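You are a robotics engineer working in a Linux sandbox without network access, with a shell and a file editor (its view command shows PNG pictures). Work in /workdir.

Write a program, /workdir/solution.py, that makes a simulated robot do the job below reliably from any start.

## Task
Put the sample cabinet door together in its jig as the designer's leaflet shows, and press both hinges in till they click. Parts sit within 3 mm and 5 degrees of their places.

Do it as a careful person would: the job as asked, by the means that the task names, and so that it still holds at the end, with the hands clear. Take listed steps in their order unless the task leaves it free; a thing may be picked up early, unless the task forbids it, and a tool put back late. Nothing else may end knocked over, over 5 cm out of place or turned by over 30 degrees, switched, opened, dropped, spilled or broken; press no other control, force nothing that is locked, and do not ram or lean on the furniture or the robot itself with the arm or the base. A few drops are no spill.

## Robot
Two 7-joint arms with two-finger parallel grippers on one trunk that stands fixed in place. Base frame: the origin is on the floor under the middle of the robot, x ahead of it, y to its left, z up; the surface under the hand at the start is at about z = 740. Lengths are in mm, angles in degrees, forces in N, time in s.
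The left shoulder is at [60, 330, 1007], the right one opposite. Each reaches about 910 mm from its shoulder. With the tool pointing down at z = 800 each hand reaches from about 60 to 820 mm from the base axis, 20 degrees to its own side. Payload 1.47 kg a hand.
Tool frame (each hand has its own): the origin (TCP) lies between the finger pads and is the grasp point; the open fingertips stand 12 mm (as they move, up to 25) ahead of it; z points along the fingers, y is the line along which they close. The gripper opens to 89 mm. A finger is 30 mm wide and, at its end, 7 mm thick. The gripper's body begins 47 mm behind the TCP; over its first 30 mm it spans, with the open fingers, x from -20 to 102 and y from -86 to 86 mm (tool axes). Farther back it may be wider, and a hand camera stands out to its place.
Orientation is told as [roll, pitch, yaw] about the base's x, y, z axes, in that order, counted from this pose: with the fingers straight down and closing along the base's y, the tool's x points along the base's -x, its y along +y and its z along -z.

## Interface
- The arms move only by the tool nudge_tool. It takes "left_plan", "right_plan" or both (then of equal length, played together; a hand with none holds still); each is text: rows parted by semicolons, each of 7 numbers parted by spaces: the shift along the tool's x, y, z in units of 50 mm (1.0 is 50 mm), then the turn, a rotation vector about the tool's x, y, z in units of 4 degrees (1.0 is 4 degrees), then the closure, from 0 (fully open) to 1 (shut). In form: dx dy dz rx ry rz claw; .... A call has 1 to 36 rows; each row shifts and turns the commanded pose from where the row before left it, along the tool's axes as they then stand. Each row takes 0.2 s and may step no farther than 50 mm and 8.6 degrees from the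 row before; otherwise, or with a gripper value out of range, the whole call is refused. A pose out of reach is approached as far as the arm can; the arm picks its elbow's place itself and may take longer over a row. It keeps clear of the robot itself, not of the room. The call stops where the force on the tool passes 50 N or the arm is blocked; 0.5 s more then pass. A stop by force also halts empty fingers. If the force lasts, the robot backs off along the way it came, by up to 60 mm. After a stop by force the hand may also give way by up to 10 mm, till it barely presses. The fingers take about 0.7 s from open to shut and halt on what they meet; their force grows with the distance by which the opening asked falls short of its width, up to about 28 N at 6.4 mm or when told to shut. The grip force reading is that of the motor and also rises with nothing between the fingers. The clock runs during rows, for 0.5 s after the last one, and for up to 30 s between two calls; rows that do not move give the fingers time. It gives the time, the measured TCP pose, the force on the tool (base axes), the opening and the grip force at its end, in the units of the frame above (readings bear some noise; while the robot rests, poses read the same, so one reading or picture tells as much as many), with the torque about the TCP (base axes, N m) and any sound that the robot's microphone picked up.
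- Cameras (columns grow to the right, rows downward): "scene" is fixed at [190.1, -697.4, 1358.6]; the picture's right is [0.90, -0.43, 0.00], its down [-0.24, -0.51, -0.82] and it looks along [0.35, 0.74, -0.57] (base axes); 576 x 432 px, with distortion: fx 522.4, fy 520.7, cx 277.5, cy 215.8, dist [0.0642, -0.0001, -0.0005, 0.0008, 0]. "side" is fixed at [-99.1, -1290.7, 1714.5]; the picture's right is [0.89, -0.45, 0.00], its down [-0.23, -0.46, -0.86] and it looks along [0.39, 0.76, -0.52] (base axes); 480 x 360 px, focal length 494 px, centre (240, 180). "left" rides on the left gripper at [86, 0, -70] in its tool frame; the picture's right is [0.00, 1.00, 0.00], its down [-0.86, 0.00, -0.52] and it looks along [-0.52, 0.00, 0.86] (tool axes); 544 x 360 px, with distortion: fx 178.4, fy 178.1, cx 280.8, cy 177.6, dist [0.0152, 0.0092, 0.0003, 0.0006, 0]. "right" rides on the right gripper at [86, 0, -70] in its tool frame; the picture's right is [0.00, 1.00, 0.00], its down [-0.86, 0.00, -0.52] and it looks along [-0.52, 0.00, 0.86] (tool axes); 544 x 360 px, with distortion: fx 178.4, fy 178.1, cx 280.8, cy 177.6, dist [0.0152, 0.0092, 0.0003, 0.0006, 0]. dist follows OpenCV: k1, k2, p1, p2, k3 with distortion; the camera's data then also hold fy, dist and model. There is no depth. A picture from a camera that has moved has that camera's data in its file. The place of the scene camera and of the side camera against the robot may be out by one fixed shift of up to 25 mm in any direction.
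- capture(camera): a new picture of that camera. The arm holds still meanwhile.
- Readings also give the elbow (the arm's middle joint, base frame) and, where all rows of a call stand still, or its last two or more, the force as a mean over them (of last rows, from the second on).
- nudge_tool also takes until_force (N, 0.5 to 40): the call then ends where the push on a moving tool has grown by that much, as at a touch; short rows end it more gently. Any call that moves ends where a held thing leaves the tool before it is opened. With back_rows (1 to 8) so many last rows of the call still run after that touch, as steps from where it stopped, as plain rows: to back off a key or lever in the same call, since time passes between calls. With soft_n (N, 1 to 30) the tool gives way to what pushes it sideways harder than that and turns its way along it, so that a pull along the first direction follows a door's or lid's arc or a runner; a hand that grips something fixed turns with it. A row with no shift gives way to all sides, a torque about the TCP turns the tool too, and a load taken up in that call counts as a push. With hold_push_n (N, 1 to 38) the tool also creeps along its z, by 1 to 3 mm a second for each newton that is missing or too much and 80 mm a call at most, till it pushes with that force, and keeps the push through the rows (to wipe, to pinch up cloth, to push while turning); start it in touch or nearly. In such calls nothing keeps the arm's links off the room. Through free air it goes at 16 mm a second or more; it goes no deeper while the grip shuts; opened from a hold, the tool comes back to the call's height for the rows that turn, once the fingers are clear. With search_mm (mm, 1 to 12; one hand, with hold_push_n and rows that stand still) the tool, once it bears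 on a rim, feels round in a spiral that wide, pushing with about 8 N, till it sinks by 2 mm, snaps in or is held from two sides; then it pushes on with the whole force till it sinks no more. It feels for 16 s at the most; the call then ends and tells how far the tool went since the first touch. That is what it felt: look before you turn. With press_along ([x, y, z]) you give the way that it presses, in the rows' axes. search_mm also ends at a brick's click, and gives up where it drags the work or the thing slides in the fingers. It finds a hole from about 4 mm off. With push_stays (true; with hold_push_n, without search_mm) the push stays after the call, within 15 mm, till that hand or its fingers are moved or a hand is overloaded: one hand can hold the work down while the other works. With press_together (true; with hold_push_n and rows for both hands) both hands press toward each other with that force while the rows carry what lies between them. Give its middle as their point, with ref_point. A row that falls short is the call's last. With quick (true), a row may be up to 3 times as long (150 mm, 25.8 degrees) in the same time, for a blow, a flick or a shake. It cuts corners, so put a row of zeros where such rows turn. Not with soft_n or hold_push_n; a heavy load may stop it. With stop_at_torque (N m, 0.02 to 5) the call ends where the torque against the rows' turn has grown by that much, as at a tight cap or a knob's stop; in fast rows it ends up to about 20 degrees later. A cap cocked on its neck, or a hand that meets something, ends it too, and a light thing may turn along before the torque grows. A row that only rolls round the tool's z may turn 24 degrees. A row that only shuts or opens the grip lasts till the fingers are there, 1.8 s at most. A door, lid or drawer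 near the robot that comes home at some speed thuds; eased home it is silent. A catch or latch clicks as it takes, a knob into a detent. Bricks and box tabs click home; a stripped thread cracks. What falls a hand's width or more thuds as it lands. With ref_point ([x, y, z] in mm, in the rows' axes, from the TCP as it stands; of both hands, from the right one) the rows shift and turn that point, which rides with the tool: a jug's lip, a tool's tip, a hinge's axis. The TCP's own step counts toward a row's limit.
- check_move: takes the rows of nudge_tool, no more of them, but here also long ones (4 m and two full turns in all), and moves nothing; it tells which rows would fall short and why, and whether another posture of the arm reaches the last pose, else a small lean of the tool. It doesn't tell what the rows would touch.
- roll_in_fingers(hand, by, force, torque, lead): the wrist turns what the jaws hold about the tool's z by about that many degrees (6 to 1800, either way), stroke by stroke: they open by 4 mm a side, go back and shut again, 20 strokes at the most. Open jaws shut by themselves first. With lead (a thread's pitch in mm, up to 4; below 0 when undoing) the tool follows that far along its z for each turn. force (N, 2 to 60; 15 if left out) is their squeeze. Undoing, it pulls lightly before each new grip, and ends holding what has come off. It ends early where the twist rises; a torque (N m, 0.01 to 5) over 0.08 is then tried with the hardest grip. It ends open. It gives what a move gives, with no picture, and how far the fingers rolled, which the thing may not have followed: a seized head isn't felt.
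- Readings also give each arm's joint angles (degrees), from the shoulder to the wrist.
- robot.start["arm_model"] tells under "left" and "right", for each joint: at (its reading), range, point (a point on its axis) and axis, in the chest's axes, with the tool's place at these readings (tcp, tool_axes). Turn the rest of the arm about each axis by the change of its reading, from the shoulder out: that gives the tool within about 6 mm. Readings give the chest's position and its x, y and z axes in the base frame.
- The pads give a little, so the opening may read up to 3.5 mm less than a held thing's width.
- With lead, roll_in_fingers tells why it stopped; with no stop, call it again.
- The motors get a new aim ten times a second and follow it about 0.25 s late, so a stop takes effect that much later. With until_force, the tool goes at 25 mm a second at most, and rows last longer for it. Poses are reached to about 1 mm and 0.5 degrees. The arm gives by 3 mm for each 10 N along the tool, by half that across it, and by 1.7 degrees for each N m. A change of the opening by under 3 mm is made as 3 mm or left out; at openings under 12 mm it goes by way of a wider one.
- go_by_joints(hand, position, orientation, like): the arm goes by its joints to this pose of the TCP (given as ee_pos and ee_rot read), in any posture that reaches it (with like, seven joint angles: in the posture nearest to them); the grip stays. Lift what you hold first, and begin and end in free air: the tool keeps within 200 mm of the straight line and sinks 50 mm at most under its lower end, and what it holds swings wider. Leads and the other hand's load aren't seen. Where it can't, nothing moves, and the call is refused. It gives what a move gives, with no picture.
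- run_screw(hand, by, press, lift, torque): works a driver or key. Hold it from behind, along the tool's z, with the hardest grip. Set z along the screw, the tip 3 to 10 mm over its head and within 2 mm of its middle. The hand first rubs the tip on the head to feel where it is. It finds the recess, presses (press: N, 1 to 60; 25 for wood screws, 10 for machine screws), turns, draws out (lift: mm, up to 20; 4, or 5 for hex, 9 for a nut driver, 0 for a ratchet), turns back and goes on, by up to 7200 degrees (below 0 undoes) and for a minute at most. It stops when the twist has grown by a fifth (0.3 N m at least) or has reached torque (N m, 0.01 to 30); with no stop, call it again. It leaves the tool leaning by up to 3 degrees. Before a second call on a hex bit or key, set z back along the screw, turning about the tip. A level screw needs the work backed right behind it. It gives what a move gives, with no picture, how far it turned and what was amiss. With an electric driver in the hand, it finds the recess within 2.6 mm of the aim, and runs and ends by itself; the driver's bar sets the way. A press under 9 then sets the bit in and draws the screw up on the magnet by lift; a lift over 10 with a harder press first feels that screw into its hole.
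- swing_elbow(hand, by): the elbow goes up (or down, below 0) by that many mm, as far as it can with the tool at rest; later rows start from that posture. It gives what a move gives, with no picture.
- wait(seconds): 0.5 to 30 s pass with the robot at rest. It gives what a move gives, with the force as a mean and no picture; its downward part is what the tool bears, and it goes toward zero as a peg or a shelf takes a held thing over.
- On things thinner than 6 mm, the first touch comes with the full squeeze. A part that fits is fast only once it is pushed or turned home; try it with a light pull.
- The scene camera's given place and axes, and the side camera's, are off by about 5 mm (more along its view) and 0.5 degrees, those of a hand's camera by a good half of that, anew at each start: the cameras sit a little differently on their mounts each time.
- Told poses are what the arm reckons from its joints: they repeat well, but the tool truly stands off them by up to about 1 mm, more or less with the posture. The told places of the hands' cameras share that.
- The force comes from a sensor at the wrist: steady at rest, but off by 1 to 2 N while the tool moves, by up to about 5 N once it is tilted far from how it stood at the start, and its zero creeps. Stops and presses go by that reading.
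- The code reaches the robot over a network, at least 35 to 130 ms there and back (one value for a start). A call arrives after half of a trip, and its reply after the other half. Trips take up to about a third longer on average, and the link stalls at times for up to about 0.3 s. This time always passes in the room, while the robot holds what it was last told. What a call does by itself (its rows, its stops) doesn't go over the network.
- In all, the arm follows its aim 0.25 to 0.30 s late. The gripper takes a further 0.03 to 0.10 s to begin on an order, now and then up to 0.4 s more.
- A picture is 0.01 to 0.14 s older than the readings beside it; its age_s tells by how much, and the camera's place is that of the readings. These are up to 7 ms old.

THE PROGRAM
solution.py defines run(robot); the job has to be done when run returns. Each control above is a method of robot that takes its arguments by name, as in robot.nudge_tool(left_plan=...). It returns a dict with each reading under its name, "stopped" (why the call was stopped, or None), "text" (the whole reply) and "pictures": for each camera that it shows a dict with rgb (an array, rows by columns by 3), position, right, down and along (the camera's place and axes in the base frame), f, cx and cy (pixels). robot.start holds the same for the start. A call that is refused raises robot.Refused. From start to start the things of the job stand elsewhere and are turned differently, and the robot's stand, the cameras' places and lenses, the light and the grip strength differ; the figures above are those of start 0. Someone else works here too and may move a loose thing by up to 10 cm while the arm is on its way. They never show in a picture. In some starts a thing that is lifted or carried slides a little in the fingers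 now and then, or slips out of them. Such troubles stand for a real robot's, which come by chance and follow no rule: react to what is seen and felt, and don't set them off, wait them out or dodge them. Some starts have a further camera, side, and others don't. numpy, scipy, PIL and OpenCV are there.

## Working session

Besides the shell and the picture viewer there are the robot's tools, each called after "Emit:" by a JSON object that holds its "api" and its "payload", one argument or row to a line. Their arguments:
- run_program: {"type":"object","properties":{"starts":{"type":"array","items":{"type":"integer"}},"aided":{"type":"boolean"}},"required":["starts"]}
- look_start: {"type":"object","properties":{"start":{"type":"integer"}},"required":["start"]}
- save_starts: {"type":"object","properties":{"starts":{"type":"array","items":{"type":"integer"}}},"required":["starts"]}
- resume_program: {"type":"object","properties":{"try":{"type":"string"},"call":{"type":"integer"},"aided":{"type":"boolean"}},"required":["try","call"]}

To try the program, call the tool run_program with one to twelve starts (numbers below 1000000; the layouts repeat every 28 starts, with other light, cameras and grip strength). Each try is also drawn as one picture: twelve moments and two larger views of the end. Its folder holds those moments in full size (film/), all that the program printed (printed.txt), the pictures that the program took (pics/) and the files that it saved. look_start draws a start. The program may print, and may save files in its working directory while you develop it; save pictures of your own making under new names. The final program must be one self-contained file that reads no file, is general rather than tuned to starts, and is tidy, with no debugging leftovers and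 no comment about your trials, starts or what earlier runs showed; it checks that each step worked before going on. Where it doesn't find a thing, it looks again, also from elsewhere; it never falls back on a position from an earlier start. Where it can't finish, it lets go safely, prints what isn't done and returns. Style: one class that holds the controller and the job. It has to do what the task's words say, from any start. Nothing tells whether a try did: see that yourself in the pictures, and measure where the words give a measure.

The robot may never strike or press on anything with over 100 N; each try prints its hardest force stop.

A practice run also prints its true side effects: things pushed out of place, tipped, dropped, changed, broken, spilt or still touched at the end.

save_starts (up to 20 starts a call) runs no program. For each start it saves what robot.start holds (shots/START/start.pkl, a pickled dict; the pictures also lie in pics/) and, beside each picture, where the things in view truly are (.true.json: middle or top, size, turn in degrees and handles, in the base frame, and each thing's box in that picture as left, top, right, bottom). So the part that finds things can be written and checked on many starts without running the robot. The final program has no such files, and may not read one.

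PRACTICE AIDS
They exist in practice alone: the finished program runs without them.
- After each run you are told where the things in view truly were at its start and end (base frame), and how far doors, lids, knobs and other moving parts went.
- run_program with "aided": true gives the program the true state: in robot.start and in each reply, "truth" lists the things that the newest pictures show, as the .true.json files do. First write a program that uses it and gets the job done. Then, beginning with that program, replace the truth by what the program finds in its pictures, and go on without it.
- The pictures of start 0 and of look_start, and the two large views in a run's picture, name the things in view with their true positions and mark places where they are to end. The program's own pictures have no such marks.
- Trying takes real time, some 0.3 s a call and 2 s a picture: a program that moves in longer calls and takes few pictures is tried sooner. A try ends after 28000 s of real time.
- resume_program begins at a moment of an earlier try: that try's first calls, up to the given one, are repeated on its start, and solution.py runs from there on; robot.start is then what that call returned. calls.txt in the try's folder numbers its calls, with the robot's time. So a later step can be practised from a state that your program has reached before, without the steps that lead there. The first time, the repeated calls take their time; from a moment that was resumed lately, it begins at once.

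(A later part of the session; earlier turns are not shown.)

```bash
cd /workdir && cat src/e_shapes.py && sed -n 1,330p src/f_find.py
```

```text
# -------------------------------------------------------------------------------------- the kit

def make_shape(solids, edges, spacing, **details):
    """A thing's boxes, the main one first, and the points on its edges that pictures show."""
    samples = edge_samples(np.concatenate(edges), spacing)
    return SimpleNamespace(**{"solids": np.array(solids), "screens": np.array(solids),
                              "outline": lambda eye: samples, **details})


def ring(radius, corners=16):
    angles = np.linspace(0, 2 * np.pi, corners + 1)
    points = radius / np.cos(np.pi / corners) * np.c_[np.cos(angles), np.sin(angles), 0 * angles]
    return np.stack([points[:-1], points[1:]], 1)


NO_BOXES = np.zeros((0, 4, 4))
TABLE_HEIGHT, BOARD_THICKNESS, STILE_HEIGHT = 740.0, 9.0, 45.0
BOARD = box((-170, 190), 390, (-BOARD_THICKNESS, 0))
JIG_BLOCKS = np.array(
    [shift(x, y) @ box(14.5, 20, (0, 24)) for x in (-25.5, 25.5) for y in (-120, 80)]
    + [shift(0, y) @ box(30, 5.5, (0, 16)) for y in (-206.5, 206.5)]
    + [shift(x, -272) @ box(16, 25, (0, 20)) for x in (-105, -5, 95)]
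    + [shift(x, -352) @ box(14, 14, (0, 8)) for x in (-80, 0)])
RACK_PLACES = np.array([shift(x, 310, 20) for x in range(-130, 141, 54)])
RACKS = np.array([place @ box((4.4 * side, 13 * side), 40, (-20, -8))
                  for place in RACK_PLACES for side in (-1, 1)])
KNOB = box((-41, -11), (135, 165), (7, 37))
KNOB_STILE_BODY = box(11, 200, (0, STILE_HEIGHT))
KNOB_STILE = make_shape([KNOB_STILE_BODY], [
    box_edges(KNOB_STILE_BODY, True), box_edges(box(4.5, 191.5, (0, STILE_HEIGHT)), True)], 5)
JIG = make_shape([KNOB_STILE_BODY, KNOB, *JIG_BLOCKS], [
    box_edges(solid, True) for solid in (KNOB_STILE_BODY, BOARD, *JIG_BLOCKS)], 6)
ROOM = np.array([
    BOARD, box((-247, 450), 500, (-700, -BOARD_THICKNESS)), box(1500, (505, 700), 1500),
    box((455, 700), 1500, 1500), box((-135, 700), (-1200, -508), (-700, 170)),
    box((-40, 700), (-1200, -570), (170, 300))])
TRUNK = np.array([box((-200, 175), 460, (600, 742)), box((-120, -10), 50, (742, 1800))])
LEAFLET_SHEET = turn(Y, 31) @ box((0, 4), 210, (0, 310))
LEAFLET = make_shape([LEAFLET_SHEET, box((100, 190), 210, (0, 160))], [
    apply(LEAFLET_SHEET, [(-1, -1, 1), (-1, -1, -1), (-1, -1, -1), (-1, 1, -1), (-1, 1, -1),
                          (-1, 1, 1)]).reshape(-1, 2, 3)], 8, screens=NO_BOXES)

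# A part's own frame is the jig's frame moved to the part's middle, as the part sits in the door.
RAIL_PITCH, RAIL_LENGTH, TENON_LENGTH, GROOVE_DEPTH = 177.5, 107.0, 18.0, 8.0
RAIL_BODY = box(11, 22.5, RAIL_LENGTH / 2)
TENONS = np.array([shift(z=end * 62.5) @ box(4, 13.5, TENON_LENGTH / 2) for end in (-1, 1)])
TENON_EDGES = np.array(
    [((x, y, end * 55), (x, y, end * 69)) for x in (-4, 4) for y in (-13.5, 13.5) for end in (-1, 1)]
    + [((x, -11, end * 71.5), (x, 11, end * 71.5)) for x in (-1.5, 1.5) for end in (-1, 1)])
RAIL = make_shape([RAIL_BODY, *TENONS], [box_edges(RAIL_BODY), TENON_EDGES], 5, name="rail",
                  symmetries=[np.eye(4), turn(Y, 180)],
                  screens=np.array([RAIL_BODY, *(TENONS @ box(1, 1, 0.72))]))
SLAT_BODY = box(4, 73, 20)
SLAT = make_shape([SLAT_BODY], [box_edges(SLAT_BODY)], 4, name="slat",
                  symmetries=[np.eye(4)] + [turn(axis, 180) for axis in (X, Y, Z)])
SLAT_ENDS = make_shape([SLAT_BODY], [[edge for edge in box_edges(SLAT_BODY) if edge[0, 1] == edge[1, 1]]], 3)
STILE_BODY = box(11, 200, STILE_HEIGHT / 2)
HOLE_PLACES = np.array([(0, y, STILE_HEIGHT / 2) for y in (-130, 130)])
HOLE_EDGES = np.concatenate([ring(7.0) + place for place in HOLE_PLACES])
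HOLES = make_shape([STILE_BODY], [HOLE_EDGES], 3)
STILE = make_shape([STILE_BODY], [box_edges(STILE_BODY), HOLE_EDGES], 6, name="hinge stile",
                   symmetries=[np.eye(4), turn(Z, 180)])
HINGE_RADIUS, HINGE_LENGTH = 7.0, 32.0


def hinge_outline(eye):
    """The rim of the barrel as seen from the eye: its two sides and the arcs at its ends."""
    facing = np.arctan2(eye[1], eye[0])
    side = np.arccos(HINGE_RADIUS / max(np.hypot(*eye[:2]), HINGE_RADIUS))
    points, tangents = [], []
    for angle in (facing - side, facing + side):
        for z in np.arange(-13, 14, 2.0):
            points.append((HINGE_RADIUS * np.cos(angle), HINGE_RADIUS * np.sin(angle), z))
            tangents.append(Z)
    for z in (-15.0, 15.0):
        away = np.pi * (np.sign(z) * eye[2] > 15)
        for angle in facing + away + np.linspace(-1, 1, 7):
            points.append((HINGE_RADIUS * np.cos(angle), HINGE_RADIUS * np.sin(angle), z))
            tangents.append((-np.sin(angle), np.cos(angle), 0))
    return np.array(points), np.array(tangents)


HINGE = SimpleNamespace(name="hinge", screens=NO_BOXES, outline=hinge_outline,
                        symmetries=[turn(Z, spin) for spin in range(0, 360, 30)],
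                        solids=box(HINGE_RADIUS, HINGE_RADIUS, HINGE_LENGTH / 2)[None])


# ------------------------------------------------------------------------------- finding things

JIG_SHOWN, LIKELY, SURE = 0.45, 0.52, 0.68
CERTAIN = 1.0
TEAL, WOOD = -0.5, 1.5
# Each material's brightness, its warmth beyond that of white in the same shade and its hue, and
# how far these spread.
MATERIALS = {"board": ((4.35, -0.21, 0.002), (0.45, 0.08, 0.014)),
             "glare": ((4.95, -0.08, 0.003), (0.13, 0.05, 0.012)),
             "table": ((5.0, 0.13, 0.007), (0.2, 0.045, 0.009)),
             "white": ((4.95, -0.015, -0.005), (0.35, 0.045, 0.009)),
             "cream": ((4.8, 0.2, 0.02), (0.38, 0.075, 0.015)),
             "wood": ((4.5, 0.43, 0.01), (0.5, 0.12, 0.022)),
             "teal": ((3.9, -1.15, 0.5), (0.5, 0.25, 0.1))}
PAINTS = {"slat": ("teal", "cream"), "rail": ("white",), "hinge stile": ("white",)}


def plan_matches(views, height, measure, solid, border, yaws, step):
    """Poses, best first, at which a plan of the views measures high on the box and low round it."""
    x_range, y_range = (0, 1200), (-800, 800)
    total = count = 0
    for view in views:
        image, seen = plan_view(view, shift(z=height), x_range, y_range, step)
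        total, count = total + seen * measure(image.clip(0)), count + seen
    plan = (total / np.maximum(count, 1)).astype(np.float32)
    plan[count == 0] = np.median(plan[count > 0])
    middle, _, half = box_parts(solid)
    size = int((np.hypot(*half[:2]) + border) / step)
    grid = step * np.stack(np.meshgrid(*[np.arange(-size, size + 1)] * 2, 0, indexing="ij"), -1)
    matches = []
    for yaw in yaws:
        beyond = (np.abs(apply(turn(Z, -yaw), grid[:, :, 0]))[..., :2] - half[:2]).max(-1)
        band = np.abs(beyond) < border
        pattern = band * (np.sign(beyond[band]).mean() - np.sign(beyond)) / band.sum()
        scores = cv2.matchTemplate(plan, pattern.astype(np.float32), cv2.TM_CCORR)
        for _ in range(3):
            _, score, _, (column, row) = cv2.minMaxLoc(scores)
            cv2.circle(scores, (column, row), int(50 / step), float(scores.min()), -1)
            matches.append((score, shift(x_range[0] + (row + size) * step,
                                         y_range[0] + (column + size) * step, height)
                            @ turn(Z, yaw) @ pose(-middle - half * Z)))
    return [frame for _, frame in sorted(matches, key=lambda match: -match[0])]


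def find_board(views):
    """The jig's rough pose, from the dark board on the light table."""
    rough = plan_matches(views, TABLE_HEIGHT + BOARD_THICKNESS,
                         lambda image: -image[..., 0] / 200 - 0.6 * warmth(image).clip(-0.5, 1.5),
                         BOARD, 30, range(-20, 21, 2), 4.0)[0]
    fits = [fit_pose(views, JIG, rough @ shift(y=aside), NO_BOXES, ((20, 20, 5), (0.2, 0.2, 3)),
                     (4, 3, 2)) for aside in (0, -40, -20, 20, 40)]
    return max(fits, key=lambda fit: support(views, JIG, fit, NO_BOXES)[0])


def find_leaflet(views, jig):
    """The leaflet's pose, from its cool paper against the warm table beyond the jig."""
    sheet = [(-1, y, z) for y in np.linspace(-0.95, 0.95, 12) for z in (-0.93,)] + [
        (-1, y, z) for y in (-0.95, 0.95) for z in np.linspace(-0.9, -0.4, 5)]
    sheet = apply(LEAFLET_SHEET, sheet)
    beside = np.r_[sheet[:12] * (0, 1, 0) - 10 * X, sheet[12:] * (1, 1.11, 1)]
    frames = np.array([jig @ shift(x, y, -BOARD_THICKNESS) @ turn(Z, yaw) for x in range(224, 360, 8)
                       for y in range(-200, 201, 10) for yaw in range(-12, 13, 3)])
    total = np.zeros(len(frames))
    for view in nearest_views(views, apply(jig, (250, 0, 0)), 6):
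        points = apply(frames, np.r_[sheet, beside])
        pixels = project(view, points).round().astype(int).clip(0, np.array(view.image.shape[1::-1]) - 1)
        white = (cv2.medianBlur(whiteness(view.image), 5) / 200).clip(0.45, 0.8)
        seen = visible(view, points.reshape(-1, 3), NO_BOXES).reshape(len(frames), 2, -1).all(1)
        values = white[pixels[..., 1], pixels[..., 0]].reshape(len(frames), 2, -1)
        total += (seen * (values[:, 0] - values[:, 1])).sum(1)
    fits = []
    for _ in range(4):
        guess = frames[total.argmax()]
        total[np.linalg.norm((frames - guess)[:, :2, 3] / (12, 35), axis=1) < 1] = -np.inf
        fits.append(fit_pose(views, LEAFLET, guess, NO_BOXES, ((8, 8, 0.1), (0.1, 0.1, 2)), (5, 3, 2)))
    return max(fits, key=lambda fit: support(views, LEAFLET, fit, NO_BOXES)[0])


def nearest_views(views, point, count):
    seeing = [view for view in views if visible(view, point[None], NO_BOXES)[0]] or views[:1]
    return sorted(seeing, key=lambda view: np.linalg.norm(view.camera[:3, 3] - point))[:count]


def on_table(jig, points):
    x, y, z = np.moveaxis(apply(inverse(jig), points), -1, 0)
    return (-270 < x) & (x < 400) & (np.abs(y) < 520) & (-25 < z) & (z < 270)


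def could_rest(jig, shape, frames):
    """Whether a part could rest at such a pose: low over the table, or else on the door."""
    solids = inverse(jig) @ frames @ shape.solids[0]
    middle, extent = solids[..., :3, 3], np.abs(solids[..., :3, :3]).sum(-1)
    on_door = (np.abs(middle[..., :2]) - extent[..., :2] < (20, 210)).all(-1)
    return on_table(jig, frames[..., :3, 3]) & (on_door | (middle[..., 2] - extent[..., 2] < 50))


def colour_samples(views, points, solids):
    """The colours of these points in all the views that show them."""
    return np.concatenate([np.zeros((0, 3))] + [
        colours(view, project(view, points[seen])) for view in views
        for seen in [visible(view, points, solids)] if seen.any()])


def usual(values):
    return np.median(values, 0) if len(values) else np.zeros(values.shape[1:])


def warmth(colour):
    """Zero for white and grey, one for wood, far more for brass, below zero for teal."""
    colour = colour.clip(0) + 8
    return 2.5 * np.log(colour[..., 0] / colour[..., 2])


def whiteness(colour):
    return colour[..., 2] - 1.5 * (colour[..., 0] - colour[..., 2]).clip(0)


def brassiness(colour):
    """Between zero and one; brass is yellower than wood, even where that lies in shade."""
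    red, green, blue = np.moveaxis(colour.clip(0), -1, 0)
    return ((green - blue - 0.3 * (red - green)) / (green + 25) * 5 - 0.9).clip(0, 1)


def cross_2d(first, second):
    return first[..., 0] * second[..., 1] - first[..., 1] * second[..., 0]


def enclosing_quad(hull):
    """Drops the sides of a convex polygon that matter least until four are left."""
    points = cv2.approxPolyDP(hull, 0.8, True)[:, 0].astype(float)
    while len(points) > 4:
        sides = np.roll(points, -1, 0) - points
        before, after = np.roll(sides, 1, 0), np.roll(sides, -1, 0)
        bend = cross_2d(before, after)
        stretch = cross_2d(sides, after) / np.where(bend > 1e-6, bend, np.nan)
        drop = np.argmin(np.nan_to_num(stretch * cross_2d(before, sides), nan=np.inf))
        points[drop] += np.nan_to_num(stretch[drop]) * before[drop]
        points = np.delete(points, (drop + 1) % len(points), 0)
    return points.astype(np.float32) if len(points) == 4 else None


def white_quads(view):
    """The corners, undistorted, of the four-sided white patches."""
    white = whiteness(cv2.GaussianBlur(view.image, (0, 0), 0.6))
    layers = white, cv2.morphologyEx(white, cv2.MORPH_CLOSE, np.ones((9, 9)))
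    for layer, level in itertools.product(layers, range(90, 215, 10)):
        mask = cv2.morphologyEx((layer > level).astype(np.uint8), cv2.MORPH_OPEN, np.ones((3, 3)))
        for contour in cv2.findContours(mask, cv2.RETR_LIST, cv2.CHAIN_APPROX_NONE)[0]:
            if 200 < cv2.contourArea(contour) < 30000:
                outline = (undistort(view, contour) * view.focal[0]).astype(np.float32)
                corners = enclosing_quad(cv2.convexHull(outline)[:, 0])
                if corners is not None and cv2.contourArea(outline) > 0.85 * cv2.contourArea(corners):
                    yield corners / view.focal[0]


def face_guesses(view, shape):
    """Poses of the shape that would show one of its long faces as a white patch."""
    half = box_parts(shape.solids[0])[2]
    thin, wide, long = np.argsort(half)
    for corners, (across, deep), start in itertools.product(
            white_quads(view), ((wide, thin), (thin, wide)), (0, 1)):
        face = np.array([(-1, -1, 0), (1, -1, 0), (1, 1, 0), (-1, 1, 0)]) * half[[across, long, deep]]
        axes = np.eye(3)[[across, long]]
        _, turns, shifts, errors = cv2.solvePnPGeneric(
            face, np.roll(corners, start, 0), np.eye(3), None, flags=cv2.SOLVEPNP_IPPE)
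        for rotation, position, error in zip(turns, shifts, errors):
            if error[0] * view.focal[0] < 1.5:
                found = pose(position[:, 0], cv2.Rodrigues(rotation)[0])
                behind = np.sign(found[:3, 2] @ found[:3, 3]) * half[deep]
                found = (view.camera @ found @ shift(z=behind)
                         @ pose(rotation=np.r_[axes, [np.cross(*axes)]]))
                yield found
                yield levelled(found, long)


def levelled(frame, axis):
    """The pose rolled about one of its axes until the next one lies level or upright."""
    first, second = frame[2, (axis + 1) % 3], frame[2, (axis + 2) % 3]
    return frame @ turn(np.eye(3)[axis], (np.degrees(np.arctan2(second, first)) + 45) % 90 - 45)


def likeness(colour, material):
    """Between zero and one: how well the material suits the colours, against the best suited."""
    red, green, blue = np.moveaxis(np.log(colour.clip(0) + 8), -1, 0)
    features = np.stack([green, red - blue - 0.27 * (5.35 - green), green - 0.65 * red - 0.35 * blue], -1)
    misfits = {name: (((features - mean) / spread) ** 2).sum(-1) for name, (mean, spread) in MATERIALS.items()}
    best = np.min(list(misfits.values()), 0).clip(max=16)
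    return (1.5 * np.exp(0.3 * (best - misfits[material]))).clip(0, 1)


def silhouettes(views, material, solids):
    """What the views, at half size, say of a thing of that material in front of the solids.

    A pixel votes for it where it shows the material on a solid of another colour, and against
    it where it does not show the material. The solids begin with the board, the table and the
    two boxes of the leaflet, whose drawings have no vote.
    """
    results, shares = [], np.zeros((2, len(solids) + 1))
    for view in views:
        image = cv2.GaussianBlur(view.image, (0, 0), 1)[::2, ::2]
        pixels = 2 * np.stack(np.meshgrid(*map(np.arange, image.shape[1::-1])), -1)
        depths, hits = first_hits(view.camera[:3, 3], rays(view, pixels),
                                  np.concatenate([solids, shrunk(view.gripper, -1.5)]))
        own, hits = likeness(image, material), np.minimum(hits, len(solids))
        shares += [np.bincount(hits, values.ravel(), len(solids) + 1) for values in (own, own >= 0)]
        results.append(SimpleNamespace(view=view, own=own, hits=hits.reshape(own.shape),
                                       depths=depths.reshape(own.shape), blue=np.log(image[..., 2].clip(0) + 8)))
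    foreign = (1.3 - 3 * shares[0] / (shares[1] + 1)).clip(0, 1)
    foreign[[0, 2, 3, -1]] = 1, 0, 0, 0
    for seen in results:
        news, table = foreign[seen.hits], seen.hits == 1
        if table.any():
            paler = seen.blue[table] - np.percentile(seen.blue[table], 65)
            news[table] = np.maximum(news[table] * (material == "teal"), (paler / 0.08 - 1.2).clip(0, 1))
        seen.votes = seen.own * cv2.erode(news, np.ones((3, 3))) - 0.8 * (1 - seen.own)
    return results


def votes_at(seen, points):
    """The silhouette's votes on the points, and which of them it shows."""
    size = np.array(seen.votes.shape[::-1])
    pixels = (project(seen.view, points) / 2 + 0.5).astype(int)
    column, row = np.moveaxis(pixels.clip(0, size - 1), -1, 0)
    distances = np.linalg.norm(points - seen.view.camera[:3, 3], axis=-1)
    shown = ((pixels > 0) & (pixels < size)).all(-1) & (distances < seen.depths[row, column] + 1)
    return shown * seen.votes[row, column], shown


def face_samples(solid):
    """Points on the faces of a box, and the outward area that each stands for."""
    half, points, areas = box_parts(solid)[2], [], []
    for normal in np.r_[np.eye(3), -np.eye(3)]:
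        counts = np.where(normal, 1, np.ceil(half / 6.5).clip(2, 12).astype(int))
        ticks = [(2 * np.arange(count) + 1) / count - 1 for count in counts]
        grid = np.array(list(itertools.product(*ticks)))
        points.append(apply(solid, grid + normal))
        areas.append(np.tile(4 * half.prod() * normal / half / len(grid), (len(grid), 1)))
    return np.concatenate(points), np.concatenate(areas)


def apparent_sizes(view, frames, samples, areas):
    """How many pixels each face sample of a part at these poses covers."""
    sights = apply(inverse(frames), view.camera[:3, 3])[..., None, :] - samples
    return (sights * areas).sum(-1).clip(0) / (sights ** 2).sum(-1) ** 1.5 * view.focal[0] ** 2


def poses_through(near, far, half, random, count=1200):
    """Random poses of a box whose length runs from one of the near points to one of the far."""
    first, second = (points[random.integers(len(points), size=count)] for points in (near, far))
    along = unit(second - first + random.normal(0, 2, first.shape))
    level = random.random((count, 1)) < 0.4
    across = unit(np.cross(along, np.where(level, Z, random.normal(size=along.shape))))
    across = np.where(random.random((count, 1)) < 0.5, across, np.cross(along, across))
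    frames = np.tile(np.eye(4), (count, 1, 1))
    frames[:, :3, :3] = np.roll(np.stack([along, across, np.cross(along, across)], -1), half.argmax(), -1)
    frames[:, :3, 3] = (first + second) / 2 + along * half.max() * random.uniform(-0.4, 0.4, (count, 1))
    return frames


def best_cover(outlines, shape, frames, solids, random, count=300):
    """Breeds from these poses the one that covers most votes without sinking into the solids."""
    half, (samples, areas) = box_parts(shape.solids[0])[2], face_samples(shape.solids[0])
    long, skin = half == half.max(), box_skin(shrunk(shape.solids[:1], 1), 25)
    scale = np.r_[0.6 + long, 0.8 / half.max() + 0.8 * long / np.median(half)]
    for spread in (8, 6, 4.5, 3.5, 2.5, 2, 1.5, 1, 0):
        points = apply(frames, samples)
        shaded = -0.3 - 0.5 * (frames[:, 2, :3] @ unit(areas).T).clip(0)
        votes = sum((apparent_sizes(seen.view, frames, samples, areas)
                     * votes_at(seen, points)[0].clip(shaded)).sum(1) for seen in outlines)
        sunk = -box_distance(apply(frames, skin), solids, 1.0).min(1).clip(max=0)
        frames = frames[np.argsort(0.03 * sunk * abs(votes.max()) - votes)[:int(3 + 3 * spread)]]
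        noise = random.normal(0, spread, (count, 6)) * random.uniform(0.2, 1, (count, 1)) * scale
        steps = np.tile(np.eye(4), (count, 1, 1))
        steps[:, :3, 3], steps[:, :3, :3] = noise[:, :3], Rotation.from_rotvec(noise[:, 3:]).as_matrix()
        frames = np.concatenate([frames, frames[random.integers(len(frames), size=count)] @ steps])
    return frames[0]


def silhouette_guesses(views, shape, material, jig, solids):
    """Poses of the part in the spaces that all the views show in its material's colour."""
    random, half = np.random.default_rng(len(solids)), box_parts(shape.solids[0])[2]
    outlines = silhouettes(views, material, solids)
    cloud = apply(jig, np.r_[random.uniform((-250, -500, -9), (300, 500, 70), (90000, 3)),
                             random.uniform((-250, -500, 70), (300, 500, 140), (30000, 3)),
                             random.uniform((-50, -230, 140), (50, 230, 240), (6000, 3))])
    votes, shown = np.sum([votes_at(seen, cloud) for seen in outlines], 0)
    merit = votes / (shown + 2)
    for _ in range(7):
        cloud, merit = cloud[merit > 0.25], merit[merit > 0.25]
        if len(cloud) < 8:
            return
        gaps = np.linalg.norm(cloud[::1 + len(cloud) // 400, None] - cloud, axis=-1)
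        gaps = gaps[((gaps < 25) @ merit ** 2).argmax()]
        near, far = cloud[gaps < 25], cloud[gaps < 1.6 * half.max()]
        outlines.sort(key=lambda seen: -votes_at(seen, near)[0].clip(0).sum()
                      / np.linalg.norm(seen.view.camera[:3, 3] - near.mean(0)))
        frame = best_cover(outlines[:8], shape, poses_through(near, far, half, random), solids, random)
        yield frame
        for roll in (0, 90, 30, 60, 120, 150):
            yield levelled(frame, half.argmax()) @ turn(half == half.max(), roll)
        merit = merit * (gaps > 15) * (box_distance(cloud, frame @ shape.solids[:1], 20) > 12)


def views_for(shape, views):
    """Brass glints too much for its edges to tell, so hinges are fitted to their silhouettes."""
    if shape is not HINGE:
        return views
    masks = [cv2.morphologyEx(cv2.GaussianBlur(brassiness(view.image), (0, 0), 0.7), cv2.MORPH_CLOSE,
                              cv2.getStructuringElement(cv2.MORPH_ELLIPSE, (7, 7))) for view in views]
    return [SimpleNamespace(**{**vars(view), "image": np.dstack([100 * mask] * 3)})
            for view, mask in zip(views, masks)]


def patch_spots(view, mask, heights):
    """The points that each small patch of the mask would cover at each of the heights."""
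    count, labels, stats, _ = cv2.connectedComponentsWithStats(mask.astype(np.uint8))
    for label in range(1, count):
        if 25 < stats[label, cv2.CC_STAT_AREA] < 6000:
            sights, eye = rays(view, np.argwhere(labels == label)[:, ::-1]), view.camera[:3, 3]
            for height in heights:
                spots = eye + sights * ((height - eye[2]) / sights[:, 2:].clip(max=-0.05))
                if np.ptp(spots, axis=0).max() < 70:
                    yield spots


def hinge_guesses(view, jig):
    """Poses of a hinge, lying or standing at likely heights, behind each brass patch."""
    for spots in patch_spots(view, view.image[..., 0] > 50, jig[2, 3] + np.array([-2, 7, 16, 27, 52])):
```

```bash
cd /workdir && sed -n 330,520p src/f_find.py; cat src/g_grips.py src/h_seats.py
```

```text
    for spots in patch_spots(view, view.image[..., 0] > 50, jig[2, 3] + np.array([-2, 7, 16, 27, 52])):
        x, y = np.linalg.eigh(np.cov(spots[:, :2].T))[1][:, 1]
        for yaw in np.degrees(np.arctan2(y, x)) + np.array([0, -35, 35]):
            yield pose(spots.mean(0)) @ turn(Z, yaw) @ turn(Y, 90)
        yield pose(spots.mean(0))


def patch_guesses(views, shape, jig, solids):
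    """Poses of such parts behind patches of their colour, those guessed most often first."""
    guesses, votes = [], []
    for view in views:
        for guess in hinge_guesses(view, jig) if shape is HINGE else face_guesses(view, shape):
            if could_rest(jig, shape, guess):
                alike = np.flatnonzero(same_place(shape, np.reshape(guesses, (-1, 4, 4)), guess, 6, 10))
                if len(alike):
                    votes[alike[0]] += 1
                else:
                    guesses.append(guess)
                    votes.append(1)
    if shape is HINGE:
        votes = [colour_match(views, shape, guess, solids) for guess in guesses]
    return [guesses[index] for index in np.argsort(np.negative(votes), kind="stable")[:150 if shape is HINGE else 40]]


def upright_guesses(views, shape, jig, solids):
    """Poses of a slat in a rack, of a stile on its edge, or of a rail that stands on a tenon."""
    if shape is SLAT:
        near = nearest_views(views, apply(jig, RACK_PLACES[3, :3, 3]), 6)
        return [max((rack @ shift(y=along) for along in range(-100, 101, 3)),
                    key=lambda frame: support(near, SLAT, frame, solids, 1.5)[0])
                for rack in jig @ RACK_PLACES if box_distance(rack[:3, 3], solids, 5) > 0]
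    if shape is STILE:
        return plan_matches(views, jig[2, 3] + STILE_HEIGHT, lambda image: whiteness(image).clip(60, 180),
                            STILE_BODY, 12, range(-90, 90, 3), 3.0)[:12]
    tenons = [spots.mean(0) for view in views
              for spots in patch_spots(view, warmth(view.image) > WOOD, jig[2, 3] + np.array([125, 135]))
              if on_table(jig, spots.mean(0))]
    woods = [warmth(colour_samples(views, tenon[None], NO_BOXES)) > WOOD for tenon in tenons]
    order = np.argsort([-wood.sum() / (len(wood) + 2) for wood in woods])
    return [pose(tenons[index] - 62.5 * Z) @ turn(Z, yaw) for index in order[:6] for yaw in range(0, 180, 30)]


def holes_up(views, frame, solids):
    """The stile's pose slid and turned over till its two holes lie on those in the pictures."""
    frames = [frame @ turn(Y, over) @ shift(y=along) for over in (0, 180) for along in range(-60, 61, 3)]
    scores = [support(views, HOLES, guess, solids, 1.5)[0] for guess in frames]
    if max(scores) < 0.45:
        return min(frame, frame @ turn(Y, 180), key=lambda guess: guess[2, 2])
    return frames[np.argmax(scores)]


def same_place(shape, first, second, distance, angle):
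    """Whether two poses of a part agree, half turns about its axes aside."""
    likeness = np.abs((first * second)[..., :3, 2 if shape is HINGE else 0:3].sum(-2)).min(-1)
    return ((np.linalg.norm((first - second)[..., :3, 3], axis=-1) < distance)
            & (likeness > np.cos(np.radians(angle))))


def body_colour(views, shape, frame, solids):
    """Colour samples from the part's uppermost face."""
    up = np.abs(frame[2, :3]).argmax()
    grid = np.array(list(itertools.product((-0.8, -0.4, 0.4, 0.8), repeat=2)))
    points = apply(frame @ shape.solids[0], np.insert(grid, up, np.sign(frame[2, up]), axis=1))
    return colour_samples(views, points, np.concatenate([solids, frame @ shape.screens]))


def colour_match(views, shape, frame, solids):
    """Between zero and one: how well the colours at this pose suit the part."""
    if shape is HINGE:
        core = apply(frame, [(x, y, z) for x, y in ((4, 0), (-4, 0), (0, 4), (0, -4))
                             for z in (-11, -5, 5, 11)])
        brass = colour_samples(views, core, solids)[:, 0] / 100
        return min(1, 1.3 * brass.sum() / max(len(brass), 8))
    (samples, areas), seen, sizes = face_samples(shape.solids[0]), [], []
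    points = apply(frame, samples)
    for view in views:
        seen.append(colours(view, project(view, points)))
        sizes.append(apparent_sizes(view, frame, samples, areas) * visible(view, points, solids))
    seen, sizes = np.concatenate(seen), np.sqrt(np.concatenate(sizes))
    share = max(likeness(seen, paint) @ sizes for paint in PAINTS[shape.name]) / (sizes.sum() + 10)
    if shape is RAIL:
        tenons = colour_samples(views, apply(frame, list(itertools.product((-4, 4), (-7, 7), (-64, 64)))),
                                np.concatenate([solids, frame @ shape.screens]))
        share = min(share, 0.2 + 1.3 * likeness(tenons, "wood").sum() / (len(tenons) + 1))
    return np.clip((share - 0.22) / 0.33, 0, 1)


def likelihood(views, shape, frame, solids):
    """How well edges and colours bear out a part at this pose; about 0.8 for a true one."""
    edges = support(views, shape, frame, solids, 1.5 if shape is HINGE else 1.0)[0]
    if shape is SLAT:
        ends, count = support(views, SLAT_ENDS, frame, solids, 1.5)
        edges = min(edges, 0.25 + ends + 10 / (count + 10))
    return edges * colour_match(views, shape, frame, solids)


def find_parts(views, shape, count, jig, solids, expected=()):
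    """Up to so many poses at which the views show such parts, clear of the solids."""
    core = box_skin(shape.solids[:1] @ box(0.5, 0.6, 0.6), 10)
    views, found, doubtful = views_for(shape, views), [], []

    def others():
        return np.concatenate([solids] + [other @ shape.solids for other in found])

    def free(frame, sunk=0):
        return (len(found) < count and could_rest(jig, shape, frame)
                and box_distance(apply(frame, core), others(), 5).min() > -sunk)

    def weigh(guess, slack, reaches, enough=SURE):
        if not free(guess, 8):
            return False
        near = nearest_views(views, guess[:3, 3], 6)
        frame = fit_pose(near, shape, guess, others(), slack, reaches)
        if shape is STILE and free(frame):
            frame = holes_up(near, frame, others())
        frame = fit_pose(near, shape, frame, others(), np.divide(slack, 2), (2, 2))
        score = likelihood(views, shape, frame, others()) if free(frame) else 0
        if score > enough:
            found.append(frame)
        elif score > LIKELY:
            doubtful.append((score, frame))
        return score > enough

    for guess in expected:
        weigh(guess, (1, 0.5), (2,), (LIKELY + SURE) / 2)
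    sources = {"hinge": [patch_guesses], "slat": [upright_guesses], "rail": [patch_guesses, upright_guesses],
               "hinge stile": [upright_guesses, patch_guesses]}
    for source in sources[shape.name]:
        for guess in source(views, shape, jig, others()) if len(found) < count else ():
            weigh(guess, (12, 12), (4, 3) if shape is SLAT or shape is HINGE else (7, 4, 3))
    for paint in PAINTS.get(shape.name, ()):
        while len(found) < count and any(weigh(guess, (8, 10), (4, 3) if shape is SLAT else (7, 4, 3))
                                         for guess in silhouette_guesses(views, shape, paint, jig, others())):
            pass
    for _, frame in sorted(doubtful, key=lambda fit: -fit[0]):
        if free(frame):
            found.append(frame)
    return found


def groove_signs(view, frame, solids):
    """For the rail's sides at -y and +y: above zero if the view shows a groove, below if none.

    A groove shows as a dark band on the side and as a dark notch in the shoulders.
    """
    across, signs = np.linspace(-9, 9, 19), np.zeros(2)
    end = np.sign(apply(inverse(frame), view.camera[:3, 3])[2])
    strips = ([(22.5, z) for z in range(-40, 41, 10)], [(y, end * 53.5) for y in (17, 18, 19, 20)])
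    for (index, side), strip in itertools.product(enumerate((-1, 1)), strips):
        points = apply(frame, [(x, side * y, z) for y, z in strip for x in across])
        seen = visible(view, points, np.concatenate([solids, frame @ RAIL.solids]))
        pixels = project(view, points).reshape(len(strip), -1, 2)
        along = np.gradient(pixels[:, 9], axis=0)
        span = np.abs(cross_2d(pixels[:, -1] - pixels[:, 0], unit(along)))
        rows = seen.reshape(len(strip), -1).all(1) & (span > 8) & (np.linalg.norm(along, axis=1) > 0.6)
        if rows.sum() >= 3:
            profile = np.log(np.median(colours(view, pixels[rows]).mean(2), 0).clip(0) + 15)
            rim = np.minimum(np.maximum.accumulate(profile), np.maximum.accumulate(profile[::-1])[::-1])
            signs[index] += (np.clip((rim - profile).max() / 0.1 - 1.2, -1, 1)
                             * min(2, (np.median(span[rows]) - 7) / 5))
    return signs


def screw_signs(view, frame, solids):
    """For the hinge's ends at -z and +z: above zero if the view shows a screw, below if none.

    The steel screw is bluer than the brass round it, in light as in shade.
    """
    rim, signs = ring(5.3)[:, 0], np.zeros(2)
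    spots = np.array([(x, y, 0) for x, y in itertools.product(range(-3, 4), repeat=2) if x * x + y * y < 11])
    for index, end in enumerate((-1, 1)):
        points = apply(frame, np.r_[rim, spots] + end * HINGE_LENGTH / 2 * Z)
        sight = view.camera[:3, 3] - points.mean(0)
        size = 2 * HINGE_RADIUS * view.focal[0] * end * (frame[:3, 2] @ sight) / (sight @ sight)
        if size > 7 and visible(view, points[len(rim):], solids).all():
            red, _, blue = colours(view, project(view, points)).clip(0).T
            steel = blue / (red + 12)
            contrast = np.percentile(steel[len(rim):], 90) - np.percentile(steel[:len(rim)], 65)
            signs[index] = np.clip(contrast / 0.08 - 1.5, -1, 1) * min(1, (size - 6) / 4)
    return signs


def lying_flat(frame, jig):
    """A hinge's pose, laid exactly flat if it is low enough to lie on the board or the table."""
    height = apply(inverse(jig), frame[:3, 3])[2] - HINGE_RADIUS
    floor = 0 if height > -BOARD_THICKNESS / 2 else -BOARD_THICKNESS
    if height - floor > 2.5 or abs(frame[2, 2]) > 0.4:
        return frame
    axis = unit(frame[:3, 2] * (1, 1, 0))
    across = unit(np.cross(frame[:3, 1], axis))
    return pose(frame[:3, 3] + (floor - height) * Z, np.c_[across, np.cross(axis, across), axis])


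# ---------------------------------------------------------------------------------------- grips

FINGER_PLAY = 12.0
APPROACH, LIFT, HOVER = 80.0, 60.0, 30.0
SKEWS = ([(0, 0)], [(15, 0), (-15, 0), (30, 0), (-30, 0), (0, 4), (0, 7), (0, 10)])
# Shifts along and across a part and turns about the vertical to try where it lands on a ledge.
DODGES = {"rail": [(x, y, 0) for x, y in ((2, 0), (-2, 0), (0, 2), (0, -2), (4, 0), (-4, 0))],
          "slat": [(1.3, 0, 0), (-1.3, 0, 0), (0, 0, 0.8), (0, 0, -0.8), (2.5, 0, 0), (-2.5, 0, 0),
                   (1.3, 1.5, 0.8), (-1.3, -1.5, 0.8), (1.3, -1.5, -0.8), (-1.3, 1.5, -0.8)],
          "hinge stile": [(1.3, 0, 0), (-1.3, 0, 0), (0, 0, 0.5), (0, 0, -0.5), (0, 2, 0), (0, -2, 0),
                          (2.6, 0, 0), (-2.6, 0, 0)],
          "hinge": [(x, y, 0) for x, y in ((1.5, 0), (-1.5, 0), (0, 1.5), (0, -1.5))]}
# How far short of its seat a part may be let go, with the cost of that, and the push that seats it.
SHORTS = {"slat": ((0, 0), (6, 1.5), (12, 3), (20, 4), (32, 5), (50, 6), (75, 7)), "hinge": ((8, 0),)}
PUSHES = {"rail": 12, "slat": 8, "hinge stile": 20, "hinge": 40}
# Shifts along the tool's x and z and turns about its y by which a part may have slid.
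SLIDES = [(0, 0, 0), (5, 0, 0), (-5, 0, 0), (0, 6, 0), (0, 0, 8), (0, 0, -8), (0, 12, 0),
          (12, 0, 0), (-12, 0, 0), (0, 0, 18), (0, 0, -18)]
DEAR = 10.0
MOST_MOVES, MOST_SETBACKS = 80, 14


def make_grips(shape, closing):
    """Tool poses in the part's frame that pinch it along one of its axes, and their costs."""
    half = box_parts(shape.solids[0])[2]
    width, axis = 2 * half[closing], np.eye(3)[closing]
    short, long = sorted({0, 1, 2} - {closing}, key=lambda index: half[index])
    half = half.clip(max=90)

    def grid(short_ticks, long_ticks):
        return np.array([u * np.eye(3)[short] + v * np.eye(3)[long]
                         for u in short_ticks for v in long_ticks])

    touch, play, angles = half[[short, long]], half[[short, long]] - (2, 0), range(0, 360, 10)
    if shape is HINGE and closing == 2:
        touch, play, angles = (4, 4), (5, 12), (90,)
    elif shape is HINGE:
        touch[0] = 0.5
    face = grid(np.linspace(-1, 1, 12) * touch[0], np.linspace(-1, 1, 45) * touch[1])
    tips = grid(np.linspace(-1, 1, 11) * play[0], np.linspace(-1, 1, 13) * play[1])
    along = np.eye(3)[long]
    turns = np.array([turn(axis, angle) @ pose(rotation=np.c_[side * np.cross(axis, along), side * axis, along])
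                      for angle in angles for side in (-1, 1)])
    tools = (np.array([pose(tip) for tip in tips])[:, None] @ turns).reshape(-1, 4, 4)
    local = apply(inverse(tools), face)
    touching = (np.abs(local[..., 0]) < 13.5) & (local[..., 2] < -1.5) & (local[..., 2] > -36)
    counts = touching.sum(1)
    centres = touching @ face / counts.clip(1)[:, None]
    tools = tools @ shift(z=-fingertip(width))
    body = np.concatenate([gripper_boxes(width)[4:], gripper_boxes(width + FINGER_PLAY)[4:]])
    good = (counts > 0.3 * counts.max()) & (box_gaps(tools[:, None] @ body, 0, shape.solids).min(1) > 5)
    good &= box_gaps(tools[:, None] @ gripper_boxes(width)[4:6], 0, shape.solids).min(1) > 3
    costs = counts.max() / counts.clip(1) + ((centres / (25, 25, 45)) ** 2).sum(1)
    return SimpleNamespace(width=width, tools=tools[good], centres=centres[good], costs=costs[good])


GRIPS = {shape.name: [make_grips(shape, axis) for axis in axes]
         for shape, axes in ((RAIL, (1, 0)), (SLAT, (0, 2)), (STILE, (0,)), (HINGE, (1, 2)))}


def room_costs(tools, opening, sweeps, obstacles):
    """Grows as the gripper, swept from each tool pose, comes near obstacles; infinite at a touch."""
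    solids, costs = gripper_boxes(opening), np.zeros(len(tools))
    sweeps = np.broadcast_to(sweeps, (len(tools), 3))
    for pieces, least, enough, scale in ((solids[:4], 1.4, 3.5, 2), (solids[4:], 4, 12.0, 6)):
        live = np.flatnonzero(np.isfinite(costs))
        gaps = box_gaps(tools[live, None] @ pieces, sweeps[live, None], obstacles, enough).min(1)
        costs[live] += np.where(gaps > least, ((enough - gaps) / scale) ** 2, np.inf)
    return costs


def make_goal(frame, cost=0.0, seat=None, short=0.0):
    """A pose at which to let go of a part: on the board, or in a seat and short of its end."""
    return SimpleNamespace(frame=shift(z=short) @ frame, home=frame, cost=cost, seat=seat, short=short,
                           depth=0.0 if seat is None else seat.depth - short)


def cheapest(plans):
    return min((plan for plan in plans if plan is not None), key=lambda plan: plan.cost, default=None)


# ---------------------------------------------------------------------------------- the leaflet

SHOULDER = STILE_HEIGHT + RAIL_LENGTH
DOOR_TOP = SHOULDER + STILE_HEIGHT
HINGE_PROUD = 17.0
STILE_SEAT = shift(z=SHOULDER + STILE_HEIGHT / 2)


def make_seat(step, name, shape, kind, frame, mouth, guide, lead=0.0):
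    """A part's place in the jig's frame.

    The part enters at the height of the mouth, after passing between other parts for the length
    of the lead. The guide is what a camera sees of the mouth.
    """
    foot = apply(frame @ shape.solids, -Z)[:, 2].min()
    return SimpleNamespace(step=step, name=name, shape=shape, kind=kind, frame=frame, guide=guide,
                           lead=lead, mouth=np.r_[frame[:2, 3], mouth], depth=mouth - foot + lead)


def rail_seat(name, kind, y):
    frame = shift(0, y, STILE_HEIGHT + RAIL_LENGTH / 2) @ turn(Z, 180 * (y > 0))
    return make_seat(0, name, RAIL, kind, frame, STILE_HEIGHT, JIG)


def rail_tops(places):
    edges = np.r_[box_edges(RAIL_BODY, True), TENON_EDGES[TENON_EDGES[:, 0, 2] > 0]].reshape(-1, 3)
    frames = [shift(0, y, SHOULDER - RAIL_LENGTH / 2) for y in places]
    return make_shape(NO_BOXES, [apply(frame, edges).reshape(-1, 2, 3) for frame in frames], 3)


def slat_seat(row, kind, side):
    frame = shift(0, side * RAIL_PITCH / 2, STILE_HEIGHT - GROOVE_DEPTH + 40 * row - 20)
    return make_seat(row, f"the {kind} slat of row {row}", SLAT, kind, frame, SHOULDER,
                     rail_tops((0, side * RAIL_PITCH)), TENON_LENGTH)


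def hinge_seat(name, y):
    guide = make_shape(NO_BOXES, [box_edges(STILE_SEAT @ STILE_BODY, True), ring(7.0) + (0, y, DOOR_TOP)], 4)
    return make_seat(5, name, HINGE, "hinge", shift(0, y, DOOR_TOP + HINGE_PROUD - HINGE_LENGTH / 2), DOOR_TOP, guide)


SEATS = [rail_seat("the middle rail", "middle", 0), rail_seat("the left end rail", "end", RAIL_PITCH),
         rail_seat("the right end rail", "end", -RAIL_PITCH),
         *[slat_seat(row, kind, side) for row in (1, 2, 3) for kind, side in (("teal", 1), ("cream", -1))],
         make_seat(4, "the hinge stile", STILE, "stile", STILE_SEAT, SHOULDER + TENON_LENGTH,
                   rail_tops((-RAIL_PITCH, 0, RAIL_PITCH))),
         hinge_seat("the left hinge", 130), hinge_seat("the right hinge", -130)]
LAST_STEP = {seat.shape.name: seat.step for seat in SEATS}
```

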